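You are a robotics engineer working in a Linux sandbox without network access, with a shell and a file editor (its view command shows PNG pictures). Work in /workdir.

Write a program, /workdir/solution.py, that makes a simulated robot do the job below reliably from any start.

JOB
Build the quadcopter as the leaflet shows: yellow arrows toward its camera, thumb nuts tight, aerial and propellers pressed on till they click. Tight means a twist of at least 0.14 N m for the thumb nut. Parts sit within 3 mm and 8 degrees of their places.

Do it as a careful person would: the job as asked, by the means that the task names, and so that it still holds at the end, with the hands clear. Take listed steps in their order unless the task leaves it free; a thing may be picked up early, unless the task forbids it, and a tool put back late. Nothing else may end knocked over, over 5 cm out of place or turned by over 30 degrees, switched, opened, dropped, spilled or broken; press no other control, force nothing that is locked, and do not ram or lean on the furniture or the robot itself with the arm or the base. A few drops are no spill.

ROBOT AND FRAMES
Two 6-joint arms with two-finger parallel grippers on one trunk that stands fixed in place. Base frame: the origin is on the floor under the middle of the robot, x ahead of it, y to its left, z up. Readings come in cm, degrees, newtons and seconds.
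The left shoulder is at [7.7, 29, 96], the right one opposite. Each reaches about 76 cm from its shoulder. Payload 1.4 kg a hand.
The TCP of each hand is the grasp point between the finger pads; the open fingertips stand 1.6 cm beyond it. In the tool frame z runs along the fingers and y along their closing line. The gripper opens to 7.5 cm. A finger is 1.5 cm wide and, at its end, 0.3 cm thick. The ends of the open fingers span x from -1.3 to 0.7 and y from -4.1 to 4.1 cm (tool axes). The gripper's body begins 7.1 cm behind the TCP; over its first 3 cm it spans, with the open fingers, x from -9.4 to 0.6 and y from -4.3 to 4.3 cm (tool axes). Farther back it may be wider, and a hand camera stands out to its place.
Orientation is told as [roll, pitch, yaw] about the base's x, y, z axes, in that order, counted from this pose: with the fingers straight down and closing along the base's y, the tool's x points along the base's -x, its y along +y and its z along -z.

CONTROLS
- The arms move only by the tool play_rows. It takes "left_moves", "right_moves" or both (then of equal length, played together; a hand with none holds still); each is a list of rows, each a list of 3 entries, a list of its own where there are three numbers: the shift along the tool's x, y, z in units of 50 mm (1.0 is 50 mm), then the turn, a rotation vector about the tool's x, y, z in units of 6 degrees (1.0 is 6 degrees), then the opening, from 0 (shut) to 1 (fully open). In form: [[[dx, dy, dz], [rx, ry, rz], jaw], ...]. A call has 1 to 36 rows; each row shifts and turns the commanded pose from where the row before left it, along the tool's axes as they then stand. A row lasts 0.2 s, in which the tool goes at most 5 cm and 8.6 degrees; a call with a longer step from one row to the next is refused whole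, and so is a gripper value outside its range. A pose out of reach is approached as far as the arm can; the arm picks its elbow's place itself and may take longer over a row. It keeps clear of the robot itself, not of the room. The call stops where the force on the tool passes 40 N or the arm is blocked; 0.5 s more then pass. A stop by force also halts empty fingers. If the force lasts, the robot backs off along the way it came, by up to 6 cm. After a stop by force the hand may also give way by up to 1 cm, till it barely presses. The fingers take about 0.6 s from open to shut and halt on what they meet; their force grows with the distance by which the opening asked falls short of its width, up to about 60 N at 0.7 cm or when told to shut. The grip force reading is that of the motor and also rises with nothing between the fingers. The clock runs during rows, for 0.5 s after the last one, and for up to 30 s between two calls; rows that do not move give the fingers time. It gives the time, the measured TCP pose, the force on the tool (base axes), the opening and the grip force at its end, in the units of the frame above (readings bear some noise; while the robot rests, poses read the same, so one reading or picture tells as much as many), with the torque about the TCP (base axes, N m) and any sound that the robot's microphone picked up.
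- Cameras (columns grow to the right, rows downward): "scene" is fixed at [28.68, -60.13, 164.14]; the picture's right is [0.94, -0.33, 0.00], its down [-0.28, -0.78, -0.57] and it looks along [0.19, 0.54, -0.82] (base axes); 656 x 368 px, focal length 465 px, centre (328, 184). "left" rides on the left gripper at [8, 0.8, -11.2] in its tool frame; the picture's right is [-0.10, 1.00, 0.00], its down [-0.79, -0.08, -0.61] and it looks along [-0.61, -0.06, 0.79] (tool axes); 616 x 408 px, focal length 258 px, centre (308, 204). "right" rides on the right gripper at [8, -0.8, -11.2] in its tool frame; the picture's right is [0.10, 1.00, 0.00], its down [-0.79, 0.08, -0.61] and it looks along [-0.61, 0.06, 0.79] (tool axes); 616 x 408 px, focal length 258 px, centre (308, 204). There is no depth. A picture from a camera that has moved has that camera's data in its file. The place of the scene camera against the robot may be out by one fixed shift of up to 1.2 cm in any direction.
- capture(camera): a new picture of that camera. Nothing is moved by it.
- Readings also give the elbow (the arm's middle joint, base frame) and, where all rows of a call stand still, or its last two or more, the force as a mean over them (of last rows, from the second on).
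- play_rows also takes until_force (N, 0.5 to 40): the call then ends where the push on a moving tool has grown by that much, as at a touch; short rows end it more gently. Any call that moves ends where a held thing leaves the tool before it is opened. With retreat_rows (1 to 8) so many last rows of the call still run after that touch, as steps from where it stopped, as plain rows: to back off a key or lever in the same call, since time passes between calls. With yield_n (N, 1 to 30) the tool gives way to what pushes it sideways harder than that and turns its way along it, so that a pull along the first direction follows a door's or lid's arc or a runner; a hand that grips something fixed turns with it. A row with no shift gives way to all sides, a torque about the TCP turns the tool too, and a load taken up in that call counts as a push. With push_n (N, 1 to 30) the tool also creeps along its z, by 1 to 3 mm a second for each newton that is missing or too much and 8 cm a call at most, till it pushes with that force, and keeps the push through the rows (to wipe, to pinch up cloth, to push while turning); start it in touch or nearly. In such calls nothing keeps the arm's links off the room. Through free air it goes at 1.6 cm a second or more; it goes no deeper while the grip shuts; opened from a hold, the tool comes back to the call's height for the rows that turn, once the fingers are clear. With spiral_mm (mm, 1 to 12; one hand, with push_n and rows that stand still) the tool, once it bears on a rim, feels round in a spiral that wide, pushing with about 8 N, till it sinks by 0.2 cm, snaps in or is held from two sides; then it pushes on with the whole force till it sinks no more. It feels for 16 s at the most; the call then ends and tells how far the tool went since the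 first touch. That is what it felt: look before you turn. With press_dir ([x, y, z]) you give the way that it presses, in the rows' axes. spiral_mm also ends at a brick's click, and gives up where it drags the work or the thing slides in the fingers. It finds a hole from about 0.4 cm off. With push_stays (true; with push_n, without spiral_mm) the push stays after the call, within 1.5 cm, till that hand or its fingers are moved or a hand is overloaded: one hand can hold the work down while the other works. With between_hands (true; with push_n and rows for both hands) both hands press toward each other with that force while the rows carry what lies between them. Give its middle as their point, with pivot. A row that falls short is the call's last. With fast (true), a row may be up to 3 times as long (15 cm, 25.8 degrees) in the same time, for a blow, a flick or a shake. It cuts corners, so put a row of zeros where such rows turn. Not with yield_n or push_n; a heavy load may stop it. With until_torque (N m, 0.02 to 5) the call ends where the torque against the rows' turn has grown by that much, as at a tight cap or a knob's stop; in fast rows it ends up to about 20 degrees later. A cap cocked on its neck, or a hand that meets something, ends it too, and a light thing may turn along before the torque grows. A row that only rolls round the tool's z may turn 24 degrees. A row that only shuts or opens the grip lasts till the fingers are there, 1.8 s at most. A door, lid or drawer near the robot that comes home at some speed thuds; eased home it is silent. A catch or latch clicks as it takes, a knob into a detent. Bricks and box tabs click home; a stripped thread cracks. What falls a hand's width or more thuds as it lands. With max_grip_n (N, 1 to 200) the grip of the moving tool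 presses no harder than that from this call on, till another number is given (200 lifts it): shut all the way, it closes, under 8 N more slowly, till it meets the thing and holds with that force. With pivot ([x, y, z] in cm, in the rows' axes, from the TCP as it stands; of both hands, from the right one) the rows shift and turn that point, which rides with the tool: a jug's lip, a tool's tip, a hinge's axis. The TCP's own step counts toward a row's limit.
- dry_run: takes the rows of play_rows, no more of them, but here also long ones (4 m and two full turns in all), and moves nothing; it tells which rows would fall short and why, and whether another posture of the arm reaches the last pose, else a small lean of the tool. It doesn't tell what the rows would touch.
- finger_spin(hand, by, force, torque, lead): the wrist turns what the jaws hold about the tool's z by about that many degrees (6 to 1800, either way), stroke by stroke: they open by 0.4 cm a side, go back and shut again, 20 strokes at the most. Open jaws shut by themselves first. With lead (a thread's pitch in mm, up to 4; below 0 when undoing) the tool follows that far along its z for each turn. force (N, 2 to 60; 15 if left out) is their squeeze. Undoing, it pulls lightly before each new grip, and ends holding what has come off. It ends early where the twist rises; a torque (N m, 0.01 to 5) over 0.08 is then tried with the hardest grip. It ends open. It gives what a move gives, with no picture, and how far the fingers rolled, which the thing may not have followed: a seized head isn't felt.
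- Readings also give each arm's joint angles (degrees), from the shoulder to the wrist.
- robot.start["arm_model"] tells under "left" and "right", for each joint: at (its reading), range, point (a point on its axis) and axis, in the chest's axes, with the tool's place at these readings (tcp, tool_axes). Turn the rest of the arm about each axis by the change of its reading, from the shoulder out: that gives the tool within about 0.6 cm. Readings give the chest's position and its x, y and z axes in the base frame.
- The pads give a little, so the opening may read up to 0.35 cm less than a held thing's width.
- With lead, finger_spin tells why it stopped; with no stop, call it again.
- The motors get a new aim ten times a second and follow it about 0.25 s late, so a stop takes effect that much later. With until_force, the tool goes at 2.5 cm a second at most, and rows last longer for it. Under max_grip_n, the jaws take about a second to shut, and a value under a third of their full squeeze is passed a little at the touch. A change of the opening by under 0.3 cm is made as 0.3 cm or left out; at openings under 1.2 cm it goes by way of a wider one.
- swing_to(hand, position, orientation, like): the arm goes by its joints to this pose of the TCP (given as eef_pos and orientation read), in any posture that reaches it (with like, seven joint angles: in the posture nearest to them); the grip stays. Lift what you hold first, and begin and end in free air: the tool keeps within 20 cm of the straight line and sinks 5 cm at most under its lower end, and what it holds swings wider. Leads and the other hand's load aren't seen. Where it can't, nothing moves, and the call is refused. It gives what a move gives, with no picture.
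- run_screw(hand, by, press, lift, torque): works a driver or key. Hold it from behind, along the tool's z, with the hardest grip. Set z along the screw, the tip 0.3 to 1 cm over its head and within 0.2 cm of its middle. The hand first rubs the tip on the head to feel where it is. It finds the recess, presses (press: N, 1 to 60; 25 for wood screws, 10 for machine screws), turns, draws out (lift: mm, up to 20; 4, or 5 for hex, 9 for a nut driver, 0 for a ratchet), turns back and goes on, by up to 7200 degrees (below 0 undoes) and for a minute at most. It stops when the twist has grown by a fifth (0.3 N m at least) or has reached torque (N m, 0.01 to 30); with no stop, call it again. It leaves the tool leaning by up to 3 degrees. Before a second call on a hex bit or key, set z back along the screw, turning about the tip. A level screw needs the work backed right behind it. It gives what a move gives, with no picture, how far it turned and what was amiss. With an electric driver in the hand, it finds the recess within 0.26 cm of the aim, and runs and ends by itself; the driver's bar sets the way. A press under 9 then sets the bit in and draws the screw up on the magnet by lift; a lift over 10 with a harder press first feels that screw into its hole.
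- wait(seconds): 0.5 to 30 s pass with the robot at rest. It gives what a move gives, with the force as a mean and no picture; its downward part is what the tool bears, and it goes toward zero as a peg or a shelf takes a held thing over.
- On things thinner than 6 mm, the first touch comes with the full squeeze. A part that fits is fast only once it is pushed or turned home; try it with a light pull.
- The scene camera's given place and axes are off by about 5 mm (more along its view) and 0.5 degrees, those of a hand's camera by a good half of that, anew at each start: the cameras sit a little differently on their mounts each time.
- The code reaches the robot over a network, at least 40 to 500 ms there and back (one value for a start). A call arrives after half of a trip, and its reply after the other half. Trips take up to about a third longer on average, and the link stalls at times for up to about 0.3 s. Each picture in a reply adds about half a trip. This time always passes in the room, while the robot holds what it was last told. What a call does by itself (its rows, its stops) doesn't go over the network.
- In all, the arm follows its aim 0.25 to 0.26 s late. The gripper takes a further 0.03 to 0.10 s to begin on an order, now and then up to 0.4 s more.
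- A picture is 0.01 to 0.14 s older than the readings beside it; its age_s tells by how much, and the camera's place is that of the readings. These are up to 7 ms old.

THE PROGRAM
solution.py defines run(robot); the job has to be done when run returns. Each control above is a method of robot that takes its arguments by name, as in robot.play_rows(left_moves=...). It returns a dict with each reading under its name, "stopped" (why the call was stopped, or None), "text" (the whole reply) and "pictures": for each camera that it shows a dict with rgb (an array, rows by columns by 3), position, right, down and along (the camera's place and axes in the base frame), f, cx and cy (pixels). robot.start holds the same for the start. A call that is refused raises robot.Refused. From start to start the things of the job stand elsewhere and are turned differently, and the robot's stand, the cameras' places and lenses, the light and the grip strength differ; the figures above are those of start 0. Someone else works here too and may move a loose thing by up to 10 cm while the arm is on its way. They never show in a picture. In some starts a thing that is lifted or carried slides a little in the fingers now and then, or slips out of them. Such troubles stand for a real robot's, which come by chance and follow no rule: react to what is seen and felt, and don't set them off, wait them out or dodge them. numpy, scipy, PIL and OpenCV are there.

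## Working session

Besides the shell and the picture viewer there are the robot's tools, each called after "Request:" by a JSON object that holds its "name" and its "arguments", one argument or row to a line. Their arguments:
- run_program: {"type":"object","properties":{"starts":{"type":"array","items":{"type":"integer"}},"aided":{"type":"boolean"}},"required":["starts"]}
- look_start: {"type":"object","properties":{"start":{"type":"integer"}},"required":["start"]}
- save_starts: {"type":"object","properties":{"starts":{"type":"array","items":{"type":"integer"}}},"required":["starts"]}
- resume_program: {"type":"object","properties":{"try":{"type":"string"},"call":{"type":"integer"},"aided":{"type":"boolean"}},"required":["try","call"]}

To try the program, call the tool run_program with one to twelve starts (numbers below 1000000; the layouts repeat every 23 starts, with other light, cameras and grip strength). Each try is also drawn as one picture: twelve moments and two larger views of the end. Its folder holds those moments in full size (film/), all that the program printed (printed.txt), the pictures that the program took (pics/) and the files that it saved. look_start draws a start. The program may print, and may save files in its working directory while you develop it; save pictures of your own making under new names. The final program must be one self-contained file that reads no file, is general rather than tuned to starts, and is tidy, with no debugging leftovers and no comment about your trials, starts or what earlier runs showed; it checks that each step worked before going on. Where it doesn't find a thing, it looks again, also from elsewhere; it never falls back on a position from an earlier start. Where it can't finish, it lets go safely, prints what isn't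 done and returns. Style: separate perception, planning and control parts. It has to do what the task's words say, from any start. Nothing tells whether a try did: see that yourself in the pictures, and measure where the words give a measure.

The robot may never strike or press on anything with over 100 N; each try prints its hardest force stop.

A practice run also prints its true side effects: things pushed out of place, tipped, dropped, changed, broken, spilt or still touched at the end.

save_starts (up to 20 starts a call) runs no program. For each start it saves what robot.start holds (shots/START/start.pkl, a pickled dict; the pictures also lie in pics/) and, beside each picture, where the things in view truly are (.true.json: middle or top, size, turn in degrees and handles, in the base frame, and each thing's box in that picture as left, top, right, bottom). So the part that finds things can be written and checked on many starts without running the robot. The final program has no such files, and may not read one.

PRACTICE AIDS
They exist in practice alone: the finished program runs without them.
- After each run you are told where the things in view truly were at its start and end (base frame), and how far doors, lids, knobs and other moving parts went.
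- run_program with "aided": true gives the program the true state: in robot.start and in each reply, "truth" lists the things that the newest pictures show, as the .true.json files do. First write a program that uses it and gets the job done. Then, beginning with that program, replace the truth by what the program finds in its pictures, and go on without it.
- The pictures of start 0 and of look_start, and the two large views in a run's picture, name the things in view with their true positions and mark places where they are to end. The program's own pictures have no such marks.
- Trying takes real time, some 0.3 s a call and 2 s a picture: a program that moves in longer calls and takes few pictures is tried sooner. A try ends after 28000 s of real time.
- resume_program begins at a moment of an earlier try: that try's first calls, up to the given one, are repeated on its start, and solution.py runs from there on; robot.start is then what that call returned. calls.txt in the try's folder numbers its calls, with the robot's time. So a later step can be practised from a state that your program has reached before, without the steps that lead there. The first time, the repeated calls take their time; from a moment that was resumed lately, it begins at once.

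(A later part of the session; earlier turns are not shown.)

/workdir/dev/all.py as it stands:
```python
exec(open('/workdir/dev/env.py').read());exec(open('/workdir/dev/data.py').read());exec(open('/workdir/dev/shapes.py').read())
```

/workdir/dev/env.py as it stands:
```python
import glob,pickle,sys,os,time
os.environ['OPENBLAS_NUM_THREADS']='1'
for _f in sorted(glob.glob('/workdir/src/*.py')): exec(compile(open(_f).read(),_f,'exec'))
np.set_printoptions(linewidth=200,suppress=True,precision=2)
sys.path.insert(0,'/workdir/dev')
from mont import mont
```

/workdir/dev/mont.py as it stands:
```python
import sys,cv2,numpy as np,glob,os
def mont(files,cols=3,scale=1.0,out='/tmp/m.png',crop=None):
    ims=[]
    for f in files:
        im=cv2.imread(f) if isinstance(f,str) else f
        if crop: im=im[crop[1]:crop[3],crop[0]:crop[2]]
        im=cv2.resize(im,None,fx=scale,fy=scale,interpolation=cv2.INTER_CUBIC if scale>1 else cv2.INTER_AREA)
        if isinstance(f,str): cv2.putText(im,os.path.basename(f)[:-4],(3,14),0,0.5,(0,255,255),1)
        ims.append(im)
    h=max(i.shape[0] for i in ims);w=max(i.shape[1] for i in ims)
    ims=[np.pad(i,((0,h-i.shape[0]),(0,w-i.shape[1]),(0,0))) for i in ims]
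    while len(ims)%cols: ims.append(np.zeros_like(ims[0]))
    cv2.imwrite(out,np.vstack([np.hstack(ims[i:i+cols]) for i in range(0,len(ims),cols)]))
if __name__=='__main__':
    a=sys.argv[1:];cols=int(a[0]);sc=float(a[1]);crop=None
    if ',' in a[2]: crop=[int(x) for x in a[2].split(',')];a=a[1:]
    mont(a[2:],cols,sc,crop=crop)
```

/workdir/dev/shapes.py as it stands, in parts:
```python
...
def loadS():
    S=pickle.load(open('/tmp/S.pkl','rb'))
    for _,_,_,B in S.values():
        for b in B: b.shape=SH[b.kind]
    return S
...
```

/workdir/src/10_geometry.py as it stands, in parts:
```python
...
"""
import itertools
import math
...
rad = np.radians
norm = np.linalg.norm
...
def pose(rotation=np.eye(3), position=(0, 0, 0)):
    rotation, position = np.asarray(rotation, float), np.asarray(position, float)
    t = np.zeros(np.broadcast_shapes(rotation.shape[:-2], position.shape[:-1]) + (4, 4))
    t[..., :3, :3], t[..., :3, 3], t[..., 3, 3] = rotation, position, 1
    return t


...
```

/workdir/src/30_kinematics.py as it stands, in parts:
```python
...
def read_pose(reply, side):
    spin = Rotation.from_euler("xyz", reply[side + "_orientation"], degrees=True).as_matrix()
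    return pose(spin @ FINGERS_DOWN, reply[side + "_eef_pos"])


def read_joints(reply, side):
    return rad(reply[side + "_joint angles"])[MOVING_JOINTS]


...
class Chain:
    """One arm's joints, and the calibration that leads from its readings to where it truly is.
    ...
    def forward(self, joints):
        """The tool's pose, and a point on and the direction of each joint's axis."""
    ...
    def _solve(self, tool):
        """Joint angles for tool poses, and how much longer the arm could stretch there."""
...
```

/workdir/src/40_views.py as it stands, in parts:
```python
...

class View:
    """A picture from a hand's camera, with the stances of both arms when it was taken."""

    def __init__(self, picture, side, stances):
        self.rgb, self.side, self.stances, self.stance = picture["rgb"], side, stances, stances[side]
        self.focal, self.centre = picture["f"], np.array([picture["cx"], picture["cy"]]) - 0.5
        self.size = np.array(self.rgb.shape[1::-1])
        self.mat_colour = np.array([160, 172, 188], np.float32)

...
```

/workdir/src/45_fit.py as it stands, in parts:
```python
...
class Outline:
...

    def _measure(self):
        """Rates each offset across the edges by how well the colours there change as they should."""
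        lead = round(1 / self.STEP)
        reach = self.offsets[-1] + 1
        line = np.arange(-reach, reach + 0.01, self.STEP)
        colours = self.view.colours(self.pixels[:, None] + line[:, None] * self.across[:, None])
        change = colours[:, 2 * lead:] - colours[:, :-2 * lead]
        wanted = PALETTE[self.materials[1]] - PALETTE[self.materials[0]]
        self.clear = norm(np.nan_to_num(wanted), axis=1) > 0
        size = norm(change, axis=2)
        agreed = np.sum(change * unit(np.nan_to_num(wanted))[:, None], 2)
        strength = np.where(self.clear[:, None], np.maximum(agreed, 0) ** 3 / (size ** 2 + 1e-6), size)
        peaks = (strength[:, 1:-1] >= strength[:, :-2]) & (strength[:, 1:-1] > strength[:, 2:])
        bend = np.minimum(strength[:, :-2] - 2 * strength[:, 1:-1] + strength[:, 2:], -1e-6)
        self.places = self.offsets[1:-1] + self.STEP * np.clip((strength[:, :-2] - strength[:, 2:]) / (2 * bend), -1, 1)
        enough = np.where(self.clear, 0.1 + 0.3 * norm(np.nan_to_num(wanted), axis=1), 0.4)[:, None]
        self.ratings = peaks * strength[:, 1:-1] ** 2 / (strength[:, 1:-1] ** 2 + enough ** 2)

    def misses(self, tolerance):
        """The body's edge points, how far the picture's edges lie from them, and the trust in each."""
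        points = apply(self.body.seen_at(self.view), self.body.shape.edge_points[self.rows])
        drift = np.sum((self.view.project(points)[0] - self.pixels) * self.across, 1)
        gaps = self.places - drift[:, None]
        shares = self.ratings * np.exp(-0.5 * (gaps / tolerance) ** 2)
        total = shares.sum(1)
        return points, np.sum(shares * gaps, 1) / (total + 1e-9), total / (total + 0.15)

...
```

```bash
cd /workdir; cat > src/20_parts.py <<'E'


# =========================================================================================== parts

# Each material's colour relative to the mat's: hue and its spread, range of saturation, range of lightness.
COLOURS = {"mat": (0, 0, (0, 0), (0.55, 1.25)), "white": (40, 10, (0.09, 0.17), (0.5, 1.8)),
           "dark": (10, 60, (0, 0.1), (0, 0.52)), "red": (0, 5, (0.6, 2), (0.08, 0.85)),
           "orange": (20, 5, (0.7, 1.6), (0.2, 1.25)), "yellow": (52, 9, (0.4, 1.2), (0.2, 1.5)),
           "green": (143, 12, (0.25, 0.9), (0.08, 0.8)), "blue": (223, 8, (0.4, 1.2), (0.12, 1.1))}
MATERIALS = [*COLOURS, "mixed"]
MAT, MIXED = MATERIALS.index("mat"), MATERIALS.index("mixed")
E
python - <<'E'
s=open('/workdir/src/40_views.py').read()
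s=s.replace('''class View:''','''@functools.cache
def material_table():
    """How likely each material is, for every colour in steps of 1/36 of the mat's."""
    red, green, blue = (np.indices((64, 64, 64), np.float32).reshape(3, -1) + 0.5) / 36
    lightness = (red + green + blue) / 3
    tint = ((2 * red - green - blue) / 6 ** 0.5 + 1j * (green - blue) / 2 ** 0.5) / (lightness + 0.15)
    noise, table = 0.02 + 0.012 / (lightness + 0.1), []
    for hue, spread, saturations, lightnesses in COLOURS.values():
        turned = tint * np.exp(-1j * rad(hue))
        nearest = np.clip(turned.real, *saturations)
        misfit = (((turned.real - nearest) / (noise + 0.2 * saturations[0])) ** 2
                  + (turned.imag / (noise + rad(spread) * nearest)) ** 2
                  + ((lightness - np.clip(lightness, *lightnesses)) / 0.06) ** 2)
        table.append((1 + misfit / 4) ** -2)
    table = np.array(table + [0 * lightness], np.float32)
    return (table / (table.sum(0) + 0.05)).T.copy()


def shares(colours, materials):
    """How likely it is that colours, relative to the mat's, are of these materials."""
    steps = np.minimum(colours * 36, 63).astype(np.int32)
    return material_table()[steps[..., 0] * 4096 + steps[..., 1] * 64 + steps[..., 2], materials]


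class View:''')
open('/workdir/src/40_views.py','w').write(s)
s=open('/workdir/src/10_geometry.py').read()
s=s.replace("import itertools","import functools\nimport itertools")
open('/workdir/src/10_geometry.py','w').write(s)
s=open('/workdir/src/45_fit.py').read()
i=s.index('    def _measure');j=s.index('    def misses')
s=s[:i]+'''    def _measure(self):
        """Finds the colour steps across the edges, and rates them by the materials on their two sides."""
        reach = self.offsets[-1] + 1.5
        line = np.arange(-reach, reach + 0.01, self.STEP)
        colours = self.view.colours(self.pixels[:, None] + line[:, None] * self.across[:, None])
        size = norm(colours[:, 5:-1] - colours[:, 1:-5], axis=2)
        before, here, after = size[:, :-2], size[:, 1:-1], size[:, 2:]
        bend = np.minimum(before - 2 * here + after, -1e-6)
        self.places = self.offsets[1:-1] + self.STEP * np.clip((before - after) / (2 * bend), -1, 1)
        first, second = [shares(colours, materials[:, None]) for materials in self.materials]
        self.clear = self.materials[0] != self.materials[1]
        contrast = np.clip((first - second)[:, 1:-7] - (first - second)[:, 7:-1], 0.04, 1)
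        alike = np.where(self.materials[0, :, None] == MIXED, 0.4, 0.6 * first[:, 1:-7] * first[:, 7:-1])
        self.ratings = ((here >= before) & (here > after)) * here ** 2 / (here ** 2 + 0.2 ** 2)
        self.ratings *= np.where(self.clear[:, None], contrast, alike)

'''+s[j:]
open('/workdir/src/45_fit.py','w').write(s)
E
cat > /tmp/a.py <<'E'
exec(open('/workdir/dev/all.py').read())
S=loadS()
PAL=np.array([(200,190,150),(255,255,255),(30,30,30),(0,0,255),(0,130,255),(0,230,230),(0,160,0),(255,0,0),(0,0,0)],float)
def classes(v):
    c=v.rgb/v.mat_colour;p=np.stack([shares(c,k) for k in range(9)],-1);return (p@PAL+(1-p.sum(-1))[...,None]*[255,0,255]).astype(np.uint8)
t=time.time();material_table();print(time.time()-t)
W=[S[0][2][35],S[3][2][3],S[3][2][39],S[9][2][4],S[9][2][19],S[9][2][-3]]
mont([im for v in W[:3] for im in [v.rgb[...,::-1]]]+[classes(v) for v in W[:3]]+[classes(v) for v in W[3:]],3)
E
python /tmp/a.py
```

```text
0.03265571594238281
```

View /tmp/m.png

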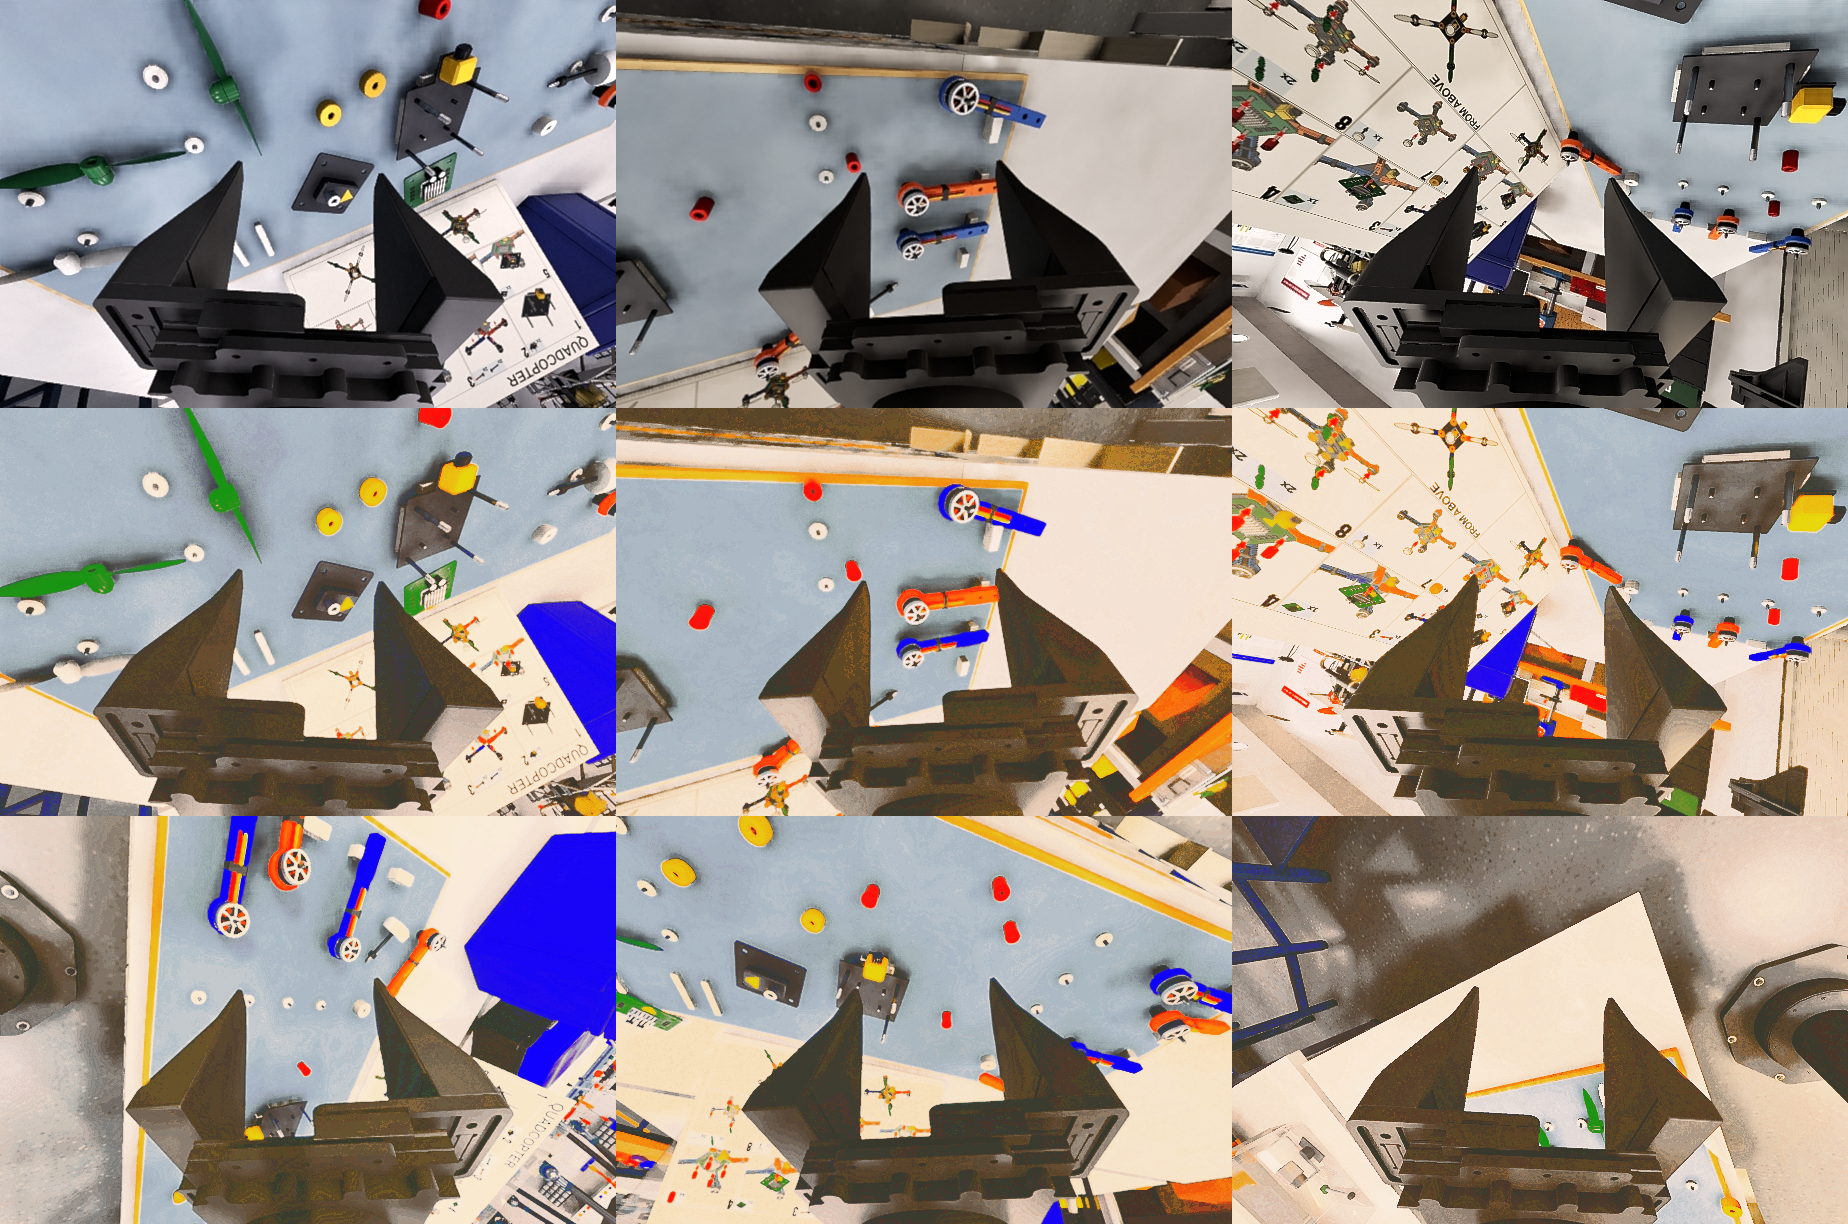

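```bash
cd /workdir; cat > /tmp/a.py <<'E'
exec(open('/workdir/dev/env.py').read())
for s in range(6):
    try: st,out,steps=pickle.load(open(f'runs/007_start{s}/x.pkl','rb'))
    except Exception as e: print(s,e);continue
    c=Chain(st,'left');tags=[x['tag'] for x in steps];print(s,len(steps),sorted(set(tags)))
    if 'desc' in tags or 'j1' in tags and 'j0' in tags:
        for x in steps[:66 if 'j1' in tags else 24]:
            d=x['d'];qc=c._solve(pose(x['R'],x['p']))[0];qr=c._solve(read_pose(d,'left'))[0]
            if x['tag']!='j0': print(x['tag'],np.degrees(qc),'lag',np.degrees(qc-qr),'dp',read_pose(d,'left')[:3,3]-x['p'],d['left_ft_force'])
E
python /tmp/a.py
```

```text
0 97 ['a', 'j0', 'j1', 'j2']
a [28.37 49.17 61.14 35.7  90.    0.  ] lag [ 0.09  0.    0.76 -0.26 -0.11 -0.31] dp [ 0.25 -0.02  0.42] [-8.5, 4.9, -0.9]
j1 [28.37 49.3  61.16 35.68 90.    0.  ] lag [ 0.07  0.18  0.03  0.13 -0.2   0.  ] dp [0.14 0.07 0.21] [-2.7, 1.8, -1.2]
j1 [28.37 49.45 61.16 35.68 90.    0.  ] lag [ 0.07  0.15  0.31 -0.27 -0.2   0.  ] dp [0.11 0.09 0.29] [-3.3, 1.3, -0.3]
j1 [28.37 49.6  61.16 35.68 90.    0.  ] lag [ 0.07  0.31 -0.08  0.11 -0.2   0.  ] dp [0.11 0.09 0.27] [0.8, -0.1, 0.1]
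j1 [28.37 49.75 61.16 35.68 90.    0.  ] lag [ 0.04  0.42 -0.47  0.35 -0.21 -0.02] dp [0.04 0.1  0.17] [2.0, -0.9, 0.7]
j1 [28.37 49.9  61.16 35.68 90.    0.  ] lag [ 0.05  0.35 -0.68  0.37 -0.21 -0.02] dp [-0.04  0.15 -0.01] [-2.9, 1.6, -0.1]
j1 [28.37 50.05 61.16 35.68 90.    0.  ] lag [ 0.05  0.45 -0.58  0.42 -0.21 -0.02] dp [0.03 0.11 0.15] [1.2, -0.5, 0.3]
j1 [28.37 50.2  61.16 35.68 90.    0.  ] lag [ 0.04  0.38 -0.59  0.25 -0.12 -0.02] dp [-0.06  0.12  0.05] [-9.7, 5.6, -0.1]
j1 [28.37 50.35 61.16 35.68 90.    0.  ] lag [ 0.07  0.51 -0.45  0.23 -0.1   0.  ] dp [0.02 0.1  0.26] [-0.6, -0.2, 0.4]
j1 [28.37 50.2  61.16 35.68 90.    0.  ] lag [ 0.08  0.37 -0.26  0.03 -0.1   0.01] dp [0.01 0.12 0.2 ] [-2.5, 1.2, -0.4]
j1 [28.37 50.05 61.16 35.68 90.    0.  ] lag [ 0.07  0.31 -0.34  0.13 -0.1   0.  ] dp [-0.    0.12  0.11] [-2.4, 1.9, -0.2]
j1 [28.37 49.9  61.16 35.68 90.    0.  ] lag [-0.05  0.15 -0.17 -0.04 -0.27 -0.1 ] dp [-0.05  0.05  0.04] [-5.0, 2.6, -0.5]
j1 [28.37 49.75 61.16 35.68 90.    0.  ] lag [-0.02  0.04 -0.17 -0.08 -0.09  0.01] dp [-0.08  0.06 -0.08] [-1.5, 1.9, -1.3]
j1 [28.37 49.6  61.16 35.68 90.    0.  ] lag [ 0.01 -0.19 -0.21  0.24 -0.18  0.03] dp [ 0.01  0.07 -0.27] [2.5, -0.8, 0.7]
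j1 [28.37 49.45 61.16 35.68 90.    0.  ] lag [-0.04 -0.29 -0.3   0.19 -0.2  -0.01] dp [-0.08  0.07 -0.43] [0.3, -0.1, -0.8]
j1 [28.37 49.3  61.16 35.68 90.    0.  ] lag [-0.06 -0.3   0.02 -0.18 -0.22 -0.03] dp [-0.09  0.05 -0.31] [-0.1, 0.2, -0.6]
j1 [28.37 49.15 61.16 35.68 90.    0.  ] lag [-0.03 -0.36  0.22 -0.16  0.05 -0.08] dp [-0.04 -0.03 -0.24] [2.1, -1.6, -0.5]
j1 [28.37 49.   61.16 35.68 90.    0.  ] lag [ 0.01 -0.37 -0.18 -0.01  0.07 -0.05] dp [-0.13  0.05 -0.46] [-1.3, 0.2, -1.2]
j1 [28.37 48.85 61.16 35.68 90.    0.  ] lag [ 0.04 -0.42  0.21 -0.29  0.08 -0.03] dp [-0.06  0.05 -0.33] [-1.3, 0.4, -1.3]
j1 [28.37 48.7  61.16 35.68 90.    0.  ] lag [ 0.   -0.5   0.36 -0.42  0.06 -0.05] dp [-0.07  0.02 -0.33] [3.8, -1.2, 0.5]
j1 [28.37 48.55 61.16 35.68 90.    0.  ] lag [ 0.02 -0.19  0.09  0.19 -0.03 -0.04] dp [ 0.09 -0.02 -0.09] [9.3, -4.6, 0.7]
j1 [28.37 48.4  61.16 35.68 90.    0.  ] lag [ 0.   -0.32 -0.04  0.11  0.02  0.03] dp [-0.02  0.01 -0.32] [0.0, 0.9, -0.4]
j1 [28.37 48.25 61.16 35.68 90.    0.  ] lag [-0.02 -0.5   0.34 -0.25  0.    0.01] dp [-0.02 -0.01 -0.31] [-0.4, 1.4, -0.4]
j1 [28.37 48.1  61.16 35.68 90.    0.  ] lag [-0.09 -0.68  0.57 -0.44 -0.03 -0.05] dp [-0.05 -0.07 -0.39] [0.1, 0.1, -0.6]
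j1 [28.37 47.95 61.16 35.68 90.    0.  ] lag [-0.04 -0.75  0.53 -0.49 -0.   -0.01] dp [-0.06 -0.01 -0.48] [-0.3, 1.2, -1.3]
j1 [28.37 48.1  61.16 35.68 90.    0.  ] lag [-0.01 -0.41 -0.   -0.04 -0.04 -0.06] dp [-0.06  0.03 -0.41] [2.2, -1.1, 1.1]
j1 [28.37 48.25 61.16 35.68 90.    0.  ] lag [-0.   -0.24 -0.17  0.    0.02  0.02] dp [-0.09  0.05 -0.33] [3.2, -0.7, 0.2]
j1 [28.37 48.4  61.16 35.68 90.    0.  ] lag [-0.03 -0.   -0.76  0.41  0.    0.  ] dp [-0.17  0.06 -0.4 ] [3.2, -1.6, -0.4]
j1 [28.37 48.55 61.16 35.68 90.    0.  ] lag [-0.11  0.04  0.13 -0.48  0.06 -0.06] dp [-0.17 -0.05  0.04] [-7.5, 3.7, -0.2]
j1 [28.37 48.7  61.16 35.68 90.    0.  ] lag [ 0.07  0.19 -0.05 -0.09  0.1  -0.  ] dp [-0.01  0.05  0.13] [-5.0, 2.8, 0.3]
j1 [28.37 48.85 61.16 35.68 90.    0.  ] lag [ 0.    0.43 -0.35  0.21  0.12  0.03] dp [-0.02 -0.02  0.23] [0.5, 0.3, 1.9]
j1 [28.37 49.   61.16 35.68 90.    0.  ] lag [ 0.02  0.51 -0.27  0.21  0.07 -0.04] dp [ 0.02 -0.02  0.36] [0.8, -0.4, 1.2]
j1 [28.37 49.15 61.16 35.68 90.    0.  ] lag [ 0.01  0.55 -0.34  0.18  0.07 -0.05] dp [-0.01 -0.01  0.35] [-1.6, 0.7, -0.8]
j2 [28.37 49.15 61.31 35.68 90.    0.  ] lag [0.08 0.38 0.11 0.05 0.11 0.01] dp [ 0.13 -0.01  0.44] [-0.6, -0.4, 0.3]
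1 40 ['a', 'desc', 'dith']
a [28.9  52.71 58.93 34.37 89.99 -0.01] lag [-0.04  0.71 -1.15  0.74 -0.2  -0.29] dp [-0.1   0.05  0.12] [-8.9, 6.8, -1.0]
dith [28.9  52.69 58.96 34.34 89.99 -0.01] lag [ 0.02  0.28 -0.43  0.14  0.06  0.08] dp [-0.08  0.05  0.04] [-5.8, 2.5, -0.8]
desc [28.9  52.71 58.93 34.37 89.99 -0.01] lag [-0.06  0.24  0.16 -0.3   0.11  0.02] dp [-0.05 -0.08  0.28] [1.5, -0.9, 0.7]
desc [28.9  52.71 58.93 34.37 89.99 -0.01] lag [ 0.    0.21  0.54 -0.45  0.15  0.07] dp [ 0.07 -0.08  0.46] [0.3, -0.7, 1.4]
a [28.16 42.36 69.33 34.31 89.99 -0.01] lag [-0.13 -0.53  0.86 -0.63  0.15  0.08] dp [-0.01 -0.18 -0.07] [4.0, -2.3, -0.3]
dith [28.16 42.35 69.35 34.3  89.99 -0.01] lag [-0.08 -0.39  0.35 -0.17  0.13  0.2 ] dp [-0.   -0.11 -0.17] [-2.0, 1.0, -1.5]
desc [28.16 42.36 69.33 34.31 89.99 -0.01] lag [-0.11 -0.29  0.71 -0.41  0.06  0.09] dp [ 0.05 -0.16  0.09] [-0.2, -0.4, 1.0]
desc [28.16 42.36 69.33 34.31 89.99 -0.01] lag [-0.24 -0.05 -0.1   0.15  0.05  0.07] dp [-0.11 -0.21 -0.08] [8.1, -4.5, 1.9]
a [27.34 49.05 60.96 35.98 89.99 -0.01] lag [-0.25  0.53 -1.1   1.08  0.12  0.17] dp [-0.12 -0.24  0.02] [8.1, -4.3, 0.2]
dith [27.34 49.05 60.98 35.97 89.99 -0.01] lag [-0.12 -0.34  0.47 -0.13 -0.18  0.02] dp [ 0.06 -0.11 -0.06] [0.1, -1.4, 0.8]
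desc [27.34 49.05 60.96 35.98 89.99 -0.01] lag [-0.09 -0.32  0.58 -0.36 -0.17  0.05] dp [ 0.04 -0.07 -0.01] [1.0, -0.6, 0.4]
desc [27.34 49.05 60.96 35.98 89.99 -0.01] lag [-0.11 -0.03  0.52 -0.29 -0.18  0.04] dp [ 0.07 -0.1   0.24] [0.2, -1.0, 1.4]
a [26.43 52.9  58.92 34.18 89.99 -0.01] lag [-0.2  -0.22  0.31 -0.19  0.13  0.04] dp [-0.08 -0.22 -0.06] [-9.9, 3.8, -1.7]
dith [26.43 52.89 58.94 34.16 89.99 -0.01] lag [-0.09  0.46 -0.73  0.36 -0.22 -0.03] dp [-0.11  0.03  0.07] [5.2, -2.0, 1.2]
desc [26.43 52.9  58.92 34.18 89.99 -0.01] lag [-0.09 -0.17  0.81 -0.34 -0.07  0.05] dp [ 0.15 -0.15  0.27] [0.6, 0.2, 0.2]
desc [26.43 52.9  58.92 34.18 89.99 -0.01] lag [-0.11 -0.11 -0.06 -0.03 -0.08  0.03] dp [-0.09 -0.05 -0.15] [-1.7, 0.7, 0.0]
a [29.29 56.46 45.69 43.85 89.99 -0.01] lag [ 0.    0.52 -0.97  1.05  0.1  -0.  ] dp [ 0.08 -0.07  0.1 ] [-3.7, 1.4, 1.1]
dith [29.29 56.45 45.7  43.84 89.99 -0.01] lag [ 0.07  0.27 -0.71  0.55  0.19  0.14] dp [-0.01  0.04 -0.08] [5.4, -3.6, 2.1]
desc [29.29 56.46 45.69 43.85 89.99 -0.01] lag [ 0.08  0.15 -0.19  0.44  0.2   0.15] dp [ 0.12 -0.02  0.11] [7.8, -3.9, 0.5]
desc [29.29 56.46 45.69 43.85 89.99 -0.01] lag [-0.02  0.13 -0.75  0.52  0.2   0.15] dp [-0.09 -0.02 -0.24] [3.3, -2.0, 1.3]
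a [27.66 44.18 69.6  32.22 89.99 -0.01] lag [-0.32 -0.33 -0.11  0.14 -0.04  0.09] dp [-0.17 -0.23 -0.35] [7.6, -4.4, 0.1]
dith [27.66 44.18 69.61 32.21 89.99 -0.01] lag [-0.04 -0.22  0.06 -0.34  0.05  0.07] dp [-0.14  0.03 -0.23] [-2.8, 1.5, -1.4]
desc [27.66 44.18 69.6  32.22 89.99 -0.01] lag [-0.02  0.31 -0.51  0.5   0.06  0.09] dp [-0.01 -0.02  0.06] [0.7, 0.1, 0.5]
desc [27.66 44.18 69.6  32.22 89.99 -0.01] lag [ 0.    0.16 -0.08  0.32 -0.03  0.1 ] dp [ 0.11 -0.03  0.15] [0.4, 0.6, 1.3]
2 0 []
3 129 ['a', 'j1', 'j3', 'j4', 'j5']
4 21 ['press', 'pushn', 'up', 'x']
5 0 []
```

```bash
cd /workdir; cat > /tmp/a.py <<'E'
exec(open('/workdir/dev/env.py').read())
st,out,steps=pickle.load(open(f'runs/007_start0/x.pkl','rb'));c=Chain(st,'left')
for x in steps[:22]+steps[33:50]:
    d=x['d'];qc=c._solve(pose(x['R'],x['p']))[0];T=read_pose(d,'left');qr=c._solve(T)[0];q=read_joints(d,'left')
    print(x['tag'],np.degrees(qc),'read',np.degrees(q),'ik-read',np.degrees(qr-q),'pose-fk',T[:3,3]-c.forward(q)[0][:3,3],d['left_elbow'])
E
python /tmp/a.py
```

```text
a [28.37 49.17 61.14 35.7  90.    0.  ] read [28.3 49.2 60.4 36.  90.1  0.3] ik-read [-0.02 -0.04 -0.02 -0.04  0.02  0.01] pose-fk [ 0.02 -0.01  0.05] [25.4, 19.59, 113.29]
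j0 [28.52 49.15 61.16 35.68 90.    0.  ] read [28.4 49.4 60.  36.2 90.   0.2] ik-read [-0.   -0.02  0.02 -0.   -0.09 -0.04] pose-fk [-0.03 -0.03  0.01] [25.41, 19.51, 113.2]
j0 [28.67 49.15 61.16 35.68 90.    0.  ] read [28.5 49.4 60.3 36.1 90.   0.2] ik-read [ 0.06 -0.01  0.06 -0.05  0.05  0.02] pose-fk [-0.04 -0.06 -0.02] [25.41, 19.51, 113.2]
j0 [28.82 49.15 61.16 35.68 90.    0.  ] read [28.7 49.4 60.7 35.8 89.9  0.1] ik-read [ 0.02  0.02 -0.09  0.08  0.07  0.  ] pose-fk [-0.   -0.02  0.02] [25.29, 19.42, 113.2]
j0 [28.97 49.15 61.16 35.68 90.    0.  ] read [28.8 49.4 60.8 35.8 89.9  0.1] ik-read [-0.01  0.01  0.09  0.    0.05 -0.02] pose-fk [-0.04  0.02 -0.06] [25.29, 19.42, 113.2]
j0 [29.12 49.15 61.16 35.68 90.    0.  ] read [28.9 49.4 60.8 35.8 90.   0.1] ik-read [ 0.05  0.    0.05  0.04 -0.02  0.02] pose-fk [-0.07 -0.05 -0.04] [25.3, 19.3, 113.22]
j0 [29.27 49.15 61.16 35.68 90.    0.  ] read [29.1 49.4 61.4 35.7 89.8 -0.1] ik-read [ 0.01 -0.12  0.21 -0.18 -0.   -0.06] pose-fk [-0.02 -0.03  0.02] [25.3, 19.3, 113.22]
j0 [29.42 49.15 61.16 35.68 90.    0.  ] read [29.3 49.3 61.2 35.7 89.9  0. ] ik-read [ 0.01  0.11 -0.14  0.13  0.05 -0.07] pose-fk [-0.01 -0.01 -0.04] [25.2, 19.19, 113.2]
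j0 [29.57 49.15 61.16 35.68 90.    0.  ] read [29.4 49.3 61.3 35.7 90.   0. ] ik-read [ 0.07 -0.12  0.16 -0.14  0.04  0.06] pose-fk [-0.04 -0.07  0.04] [25.2, 19.19, 113.2]
j0 [29.42 49.15 61.16 35.68 90.    0.  ] read [29.4 49.2 61.5 35.7 89.9  0. ] ik-read [-0.05 -0.03  0.11 -0.08 -0.03 -0.04] pose-fk [-0.    0.03 -0.03] [25.2, 19.19, 113.2]
j0 [29.27 49.15 61.16 35.68 90.    0.  ] read [29.3 49.3 61.5 35.7 89.9  0. ] ik-read [-0.05 -0.01 -0.09  0.1  -0.03 -0.05] pose-fk [0.01 0.02 0.05] [25.2, 19.19, 113.2]
j0 [29.12 49.15 61.16 35.68 90.    0.  ] read [29.2 49.2 61.6 35.7 89.9 -0.1] ik-read [ 0.02 -0.04  0.08 -0.14  0.05  0.03] pose-fk [ 0.01 -0.03  0.01] [25.21, 19.31, 113.2]
j0 [28.97 49.15 61.16 35.68 90.    0.  ] read [29.1 49.2 61.6 35.7 90.1  0.1] ik-read [-0.01  0.01 -0.04 -0.07  0.01  0.06] pose-fk [ 0.03 -0.04  0.02] [25.21, 19.31, 113.2]
j0 [28.82 49.15 61.16 35.68 90.    0.  ] read [29.  49.2 61.5 35.7 90.1  0.1] ik-read [-0.02  0.06 -0.05 -0.01 -0.    0.05] pose-fk [ 0.01 -0.01 -0.03] [25.21, 19.31, 113.2]
j0 [28.67 49.15 61.16 35.68 90.    0.  ] read [28.7 49.2 60.9 35.8 90.   0. ] ik-read [ 0.05  0.02 -0.04  0.03  0.07 -0.04] pose-fk [-0.02 -0.05  0.  ] [25.32, 19.4, 113.31]
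j0 [28.52 49.15 61.16 35.68 90.    0.  ] read [28.8 49.2 60.9 35.8 90.1  0. ] ik-read [-0.05  0.01 -0.06  0.05 -0.03 -0.04] pose-fk [0.01 0.02 0.01] [25.32, 19.4, 113.31]
j0 [28.37 49.15 61.16 35.68 90.    0.  ] read [28.6 49.2 61.1 35.6 90.2  0.2] ik-read [-0.01  0.01 -0.05  0.04  0.   -0.05] pose-fk [ 0.   -0.    0.01] [25.29, 19.51, 113.3]
j0 [28.22 49.15 61.16 35.68 90.    0.  ] read [28.4 49.2 61.2 35.6 90.2  0.1] ik-read [ 0.02 -0.05  0.02  0.04 -0.03 -0.  ] pose-fk [-0.04 -0.04  0.03] [25.29, 19.51, 113.3]
j0 [28.07 49.15 61.16 35.68 90.    0.  ] read [28.2 49.2 61.2 35.6 90.1 -0.1] ik-read [-0.05 -0.06  0.11 -0.04 -0.03  0.06] pose-fk [-0.02  0.02  0.  ] [25.4, 19.59, 113.31]
j0 [27.92 49.15 61.16 35.68 90.    0.  ] read [28.1 49.2 61.2 35.6 90.  -0.2] ik-read [-0.05 -0.04  0.09 -0.05  0.02  0.08] pose-fk [-0.    0.03 -0.01] [25.41, 19.71, 113.31]
j0 [27.77 49.15 61.16 35.68 90.    0.  ] read [27.9 49.2 61.1 35.8 90.2  0. ] ik-read [ 0.01 -0.01 -0.09  0.1   0.01  0.01] pose-fk [-0.02 -0.03  0.05] [25.41, 19.71, 113.31]
j0 [27.62 49.15 61.16 35.68 90.    0.  ] read [27.8 49.2 61.1 35.8 90.1 -0.1] ik-read [ 0.01 -0.02 -0.09  0.12  0.05  0.03] pose-fk [-0.01 -0.02  0.06] [25.41, 19.71, 113.31]
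j1 [28.37 49.3  61.16 35.68 90.    0.  ] read [28.3 49.2 61.  35.6 90.2  0. ] ik-read [ 0.   -0.08  0.13 -0.05  0.    0.  ] pose-fk [-0.04 -0.01  0.  ] [25.42, 19.59, 113.3]
j1 [28.37 49.45 61.16 35.68 90.    0.  ] read [28.3 49.3 61.  35.9 90.2  0. ] ik-read [ 0.    0.   -0.15  0.05  0.    0.  ] pose-fk [ 0.03 -0.04  0.08] [25.41, 19.57, 113.2]
j1 [28.37 49.6  61.16 35.68 90.    0.  ] read [28.3 49.3 61.2 35.6 90.2  0. ] ik-read [ 0.   -0.01  0.04 -0.03  0.    0.  ] pose-fk [-0.02 -0.02 -0.01] [25.41, 19.57, 113.2]
j1 [28.37 49.75 61.16 35.68 90.    0.  ] read [28.3 49.4 61.6 35.3 90.2  0. ] ik-read [ 0.03 -0.07  0.03  0.03  0.02  0.02] pose-fk [-0.04 -0.03  0.04] [25.4, 19.49, 113.22]
j1 [28.37 49.9  61.16 35.68 90.    0.  ] read [28.3 49.6 61.7 35.4 90.2  0. ] ik-read [ 0.02 -0.05  0.15 -0.1   0.01  0.02] pose-fk [-0.04 -0.03 -0.03] [25.51, 19.5, 113.1]
j1 [28.37 50.05 61.16 35.68 90.    0.  ] read [28.3 49.6 61.7 35.3 90.2  0. ] ik-read [ 0.03  0.    0.04 -0.04  0.01  0.02] pose-fk [-0.02 -0.04 -0.02] [25.51, 19.5, 113.1]
j1 [28.37 50.2  61.16 35.68 90.    0.  ] read [28.3 49.8 61.8 35.4 90.1  0. ] ik-read [ 0.03  0.02 -0.05  0.03  0.02  0.03] pose-fk [-0.02 -0.05  0.  ] [25.5, 19.49, 113.0]
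j1 [28.37 50.35 61.16 35.68 90.    0.  ] read [28.3 49.8 61.7 35.3 90.2  0. ] ik-read [ 0.    0.04 -0.09  0.15 -0.1   0.  ] pose-fk [-0.05 -0.03 -0.01] [25.5, 19.49, 113.0]
j1 [28.37 50.2  61.16 35.68 90.    0.  ] read [28.3 49.8 61.6 35.5 90.2  0. ] ik-read [-0.    0.03 -0.18  0.15 -0.1  -0.  ] pose-fk [-0.01 -0.05  0.05] [25.5, 19.51, 113.1]
j1 [28.37 50.05 61.16 35.68 90.    0.  ] read [28.3 49.8 61.5 35.6 90.2  0. ] ik-read [ 0.   -0.06  0.   -0.05 -0.1   0.  ] pose-fk [-0.   -0.06  0.06] [25.5, 19.51, 113.1]
j1 [28.37 49.9  61.16 35.68 90.    0.  ] read [28.4 49.8 61.3 35.7 90.2  0. ] ik-read [ 0.03 -0.05  0.03  0.02  0.07  0.11] pose-fk [-0.03 -0.03  0.02] [25.5, 19.51, 113.1]
j1 [28.37 49.75 61.16 35.68 90.    0.  ] read [28.4 49.7 61.3 35.7 90.2  0. ] ik-read [-0.01  0.01  0.03  0.06 -0.11 -0.01] pose-fk [-0.05 -0.02 -0.04] [25.5, 19.51, 113.1]
j1 [28.37 49.6  61.16 35.68 90.    0.  ] read [28.4 49.7 61.5 35.3 90.2  0. ] ik-read [-0.04  0.1  -0.13  0.13 -0.02 -0.03] pose-fk [-0.    0.01 -0.04] [25.5, 19.51, 113.1]
j1 [28.37 49.45 61.16 35.68 90.    0.  ] read [28.4 49.7 61.5 35.4 90.2  0. ] ik-read [ 0.01  0.05 -0.04  0.09  0.01  0.01] pose-fk [-0.04 -0.01 -0.04] [25.5, 19.51, 113.1]
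j1 [28.37 49.3  61.16 35.68 90.    0.  ] read [28.4 49.7 61.1 35.9 90.2  0. ] ik-read [ 0.03 -0.09  0.04 -0.05  0.02  0.03] pose-fk [-0.01 -0.05  0.07] [25.5, 19.51, 113.1]
j1 [28.37 49.15 61.16 35.68 90.    0.  ] read [28.4 49.6 60.9 35.9 89.9  0.1] ik-read [-0.   -0.09  0.04 -0.06  0.06 -0.02] pose-fk [ 0.01 -0.01  0.06] [25.4, 19.51, 113.12]
j1 [28.37 49.   61.16 35.68 90.    0.  ] read [28.4 49.3 61.4 35.6 89.9  0. ] ik-read [-0.03  0.07 -0.06  0.09  0.04  0.06] pose-fk [-0.01  0.02 -0.05] [25.41, 19.49, 113.19]
```

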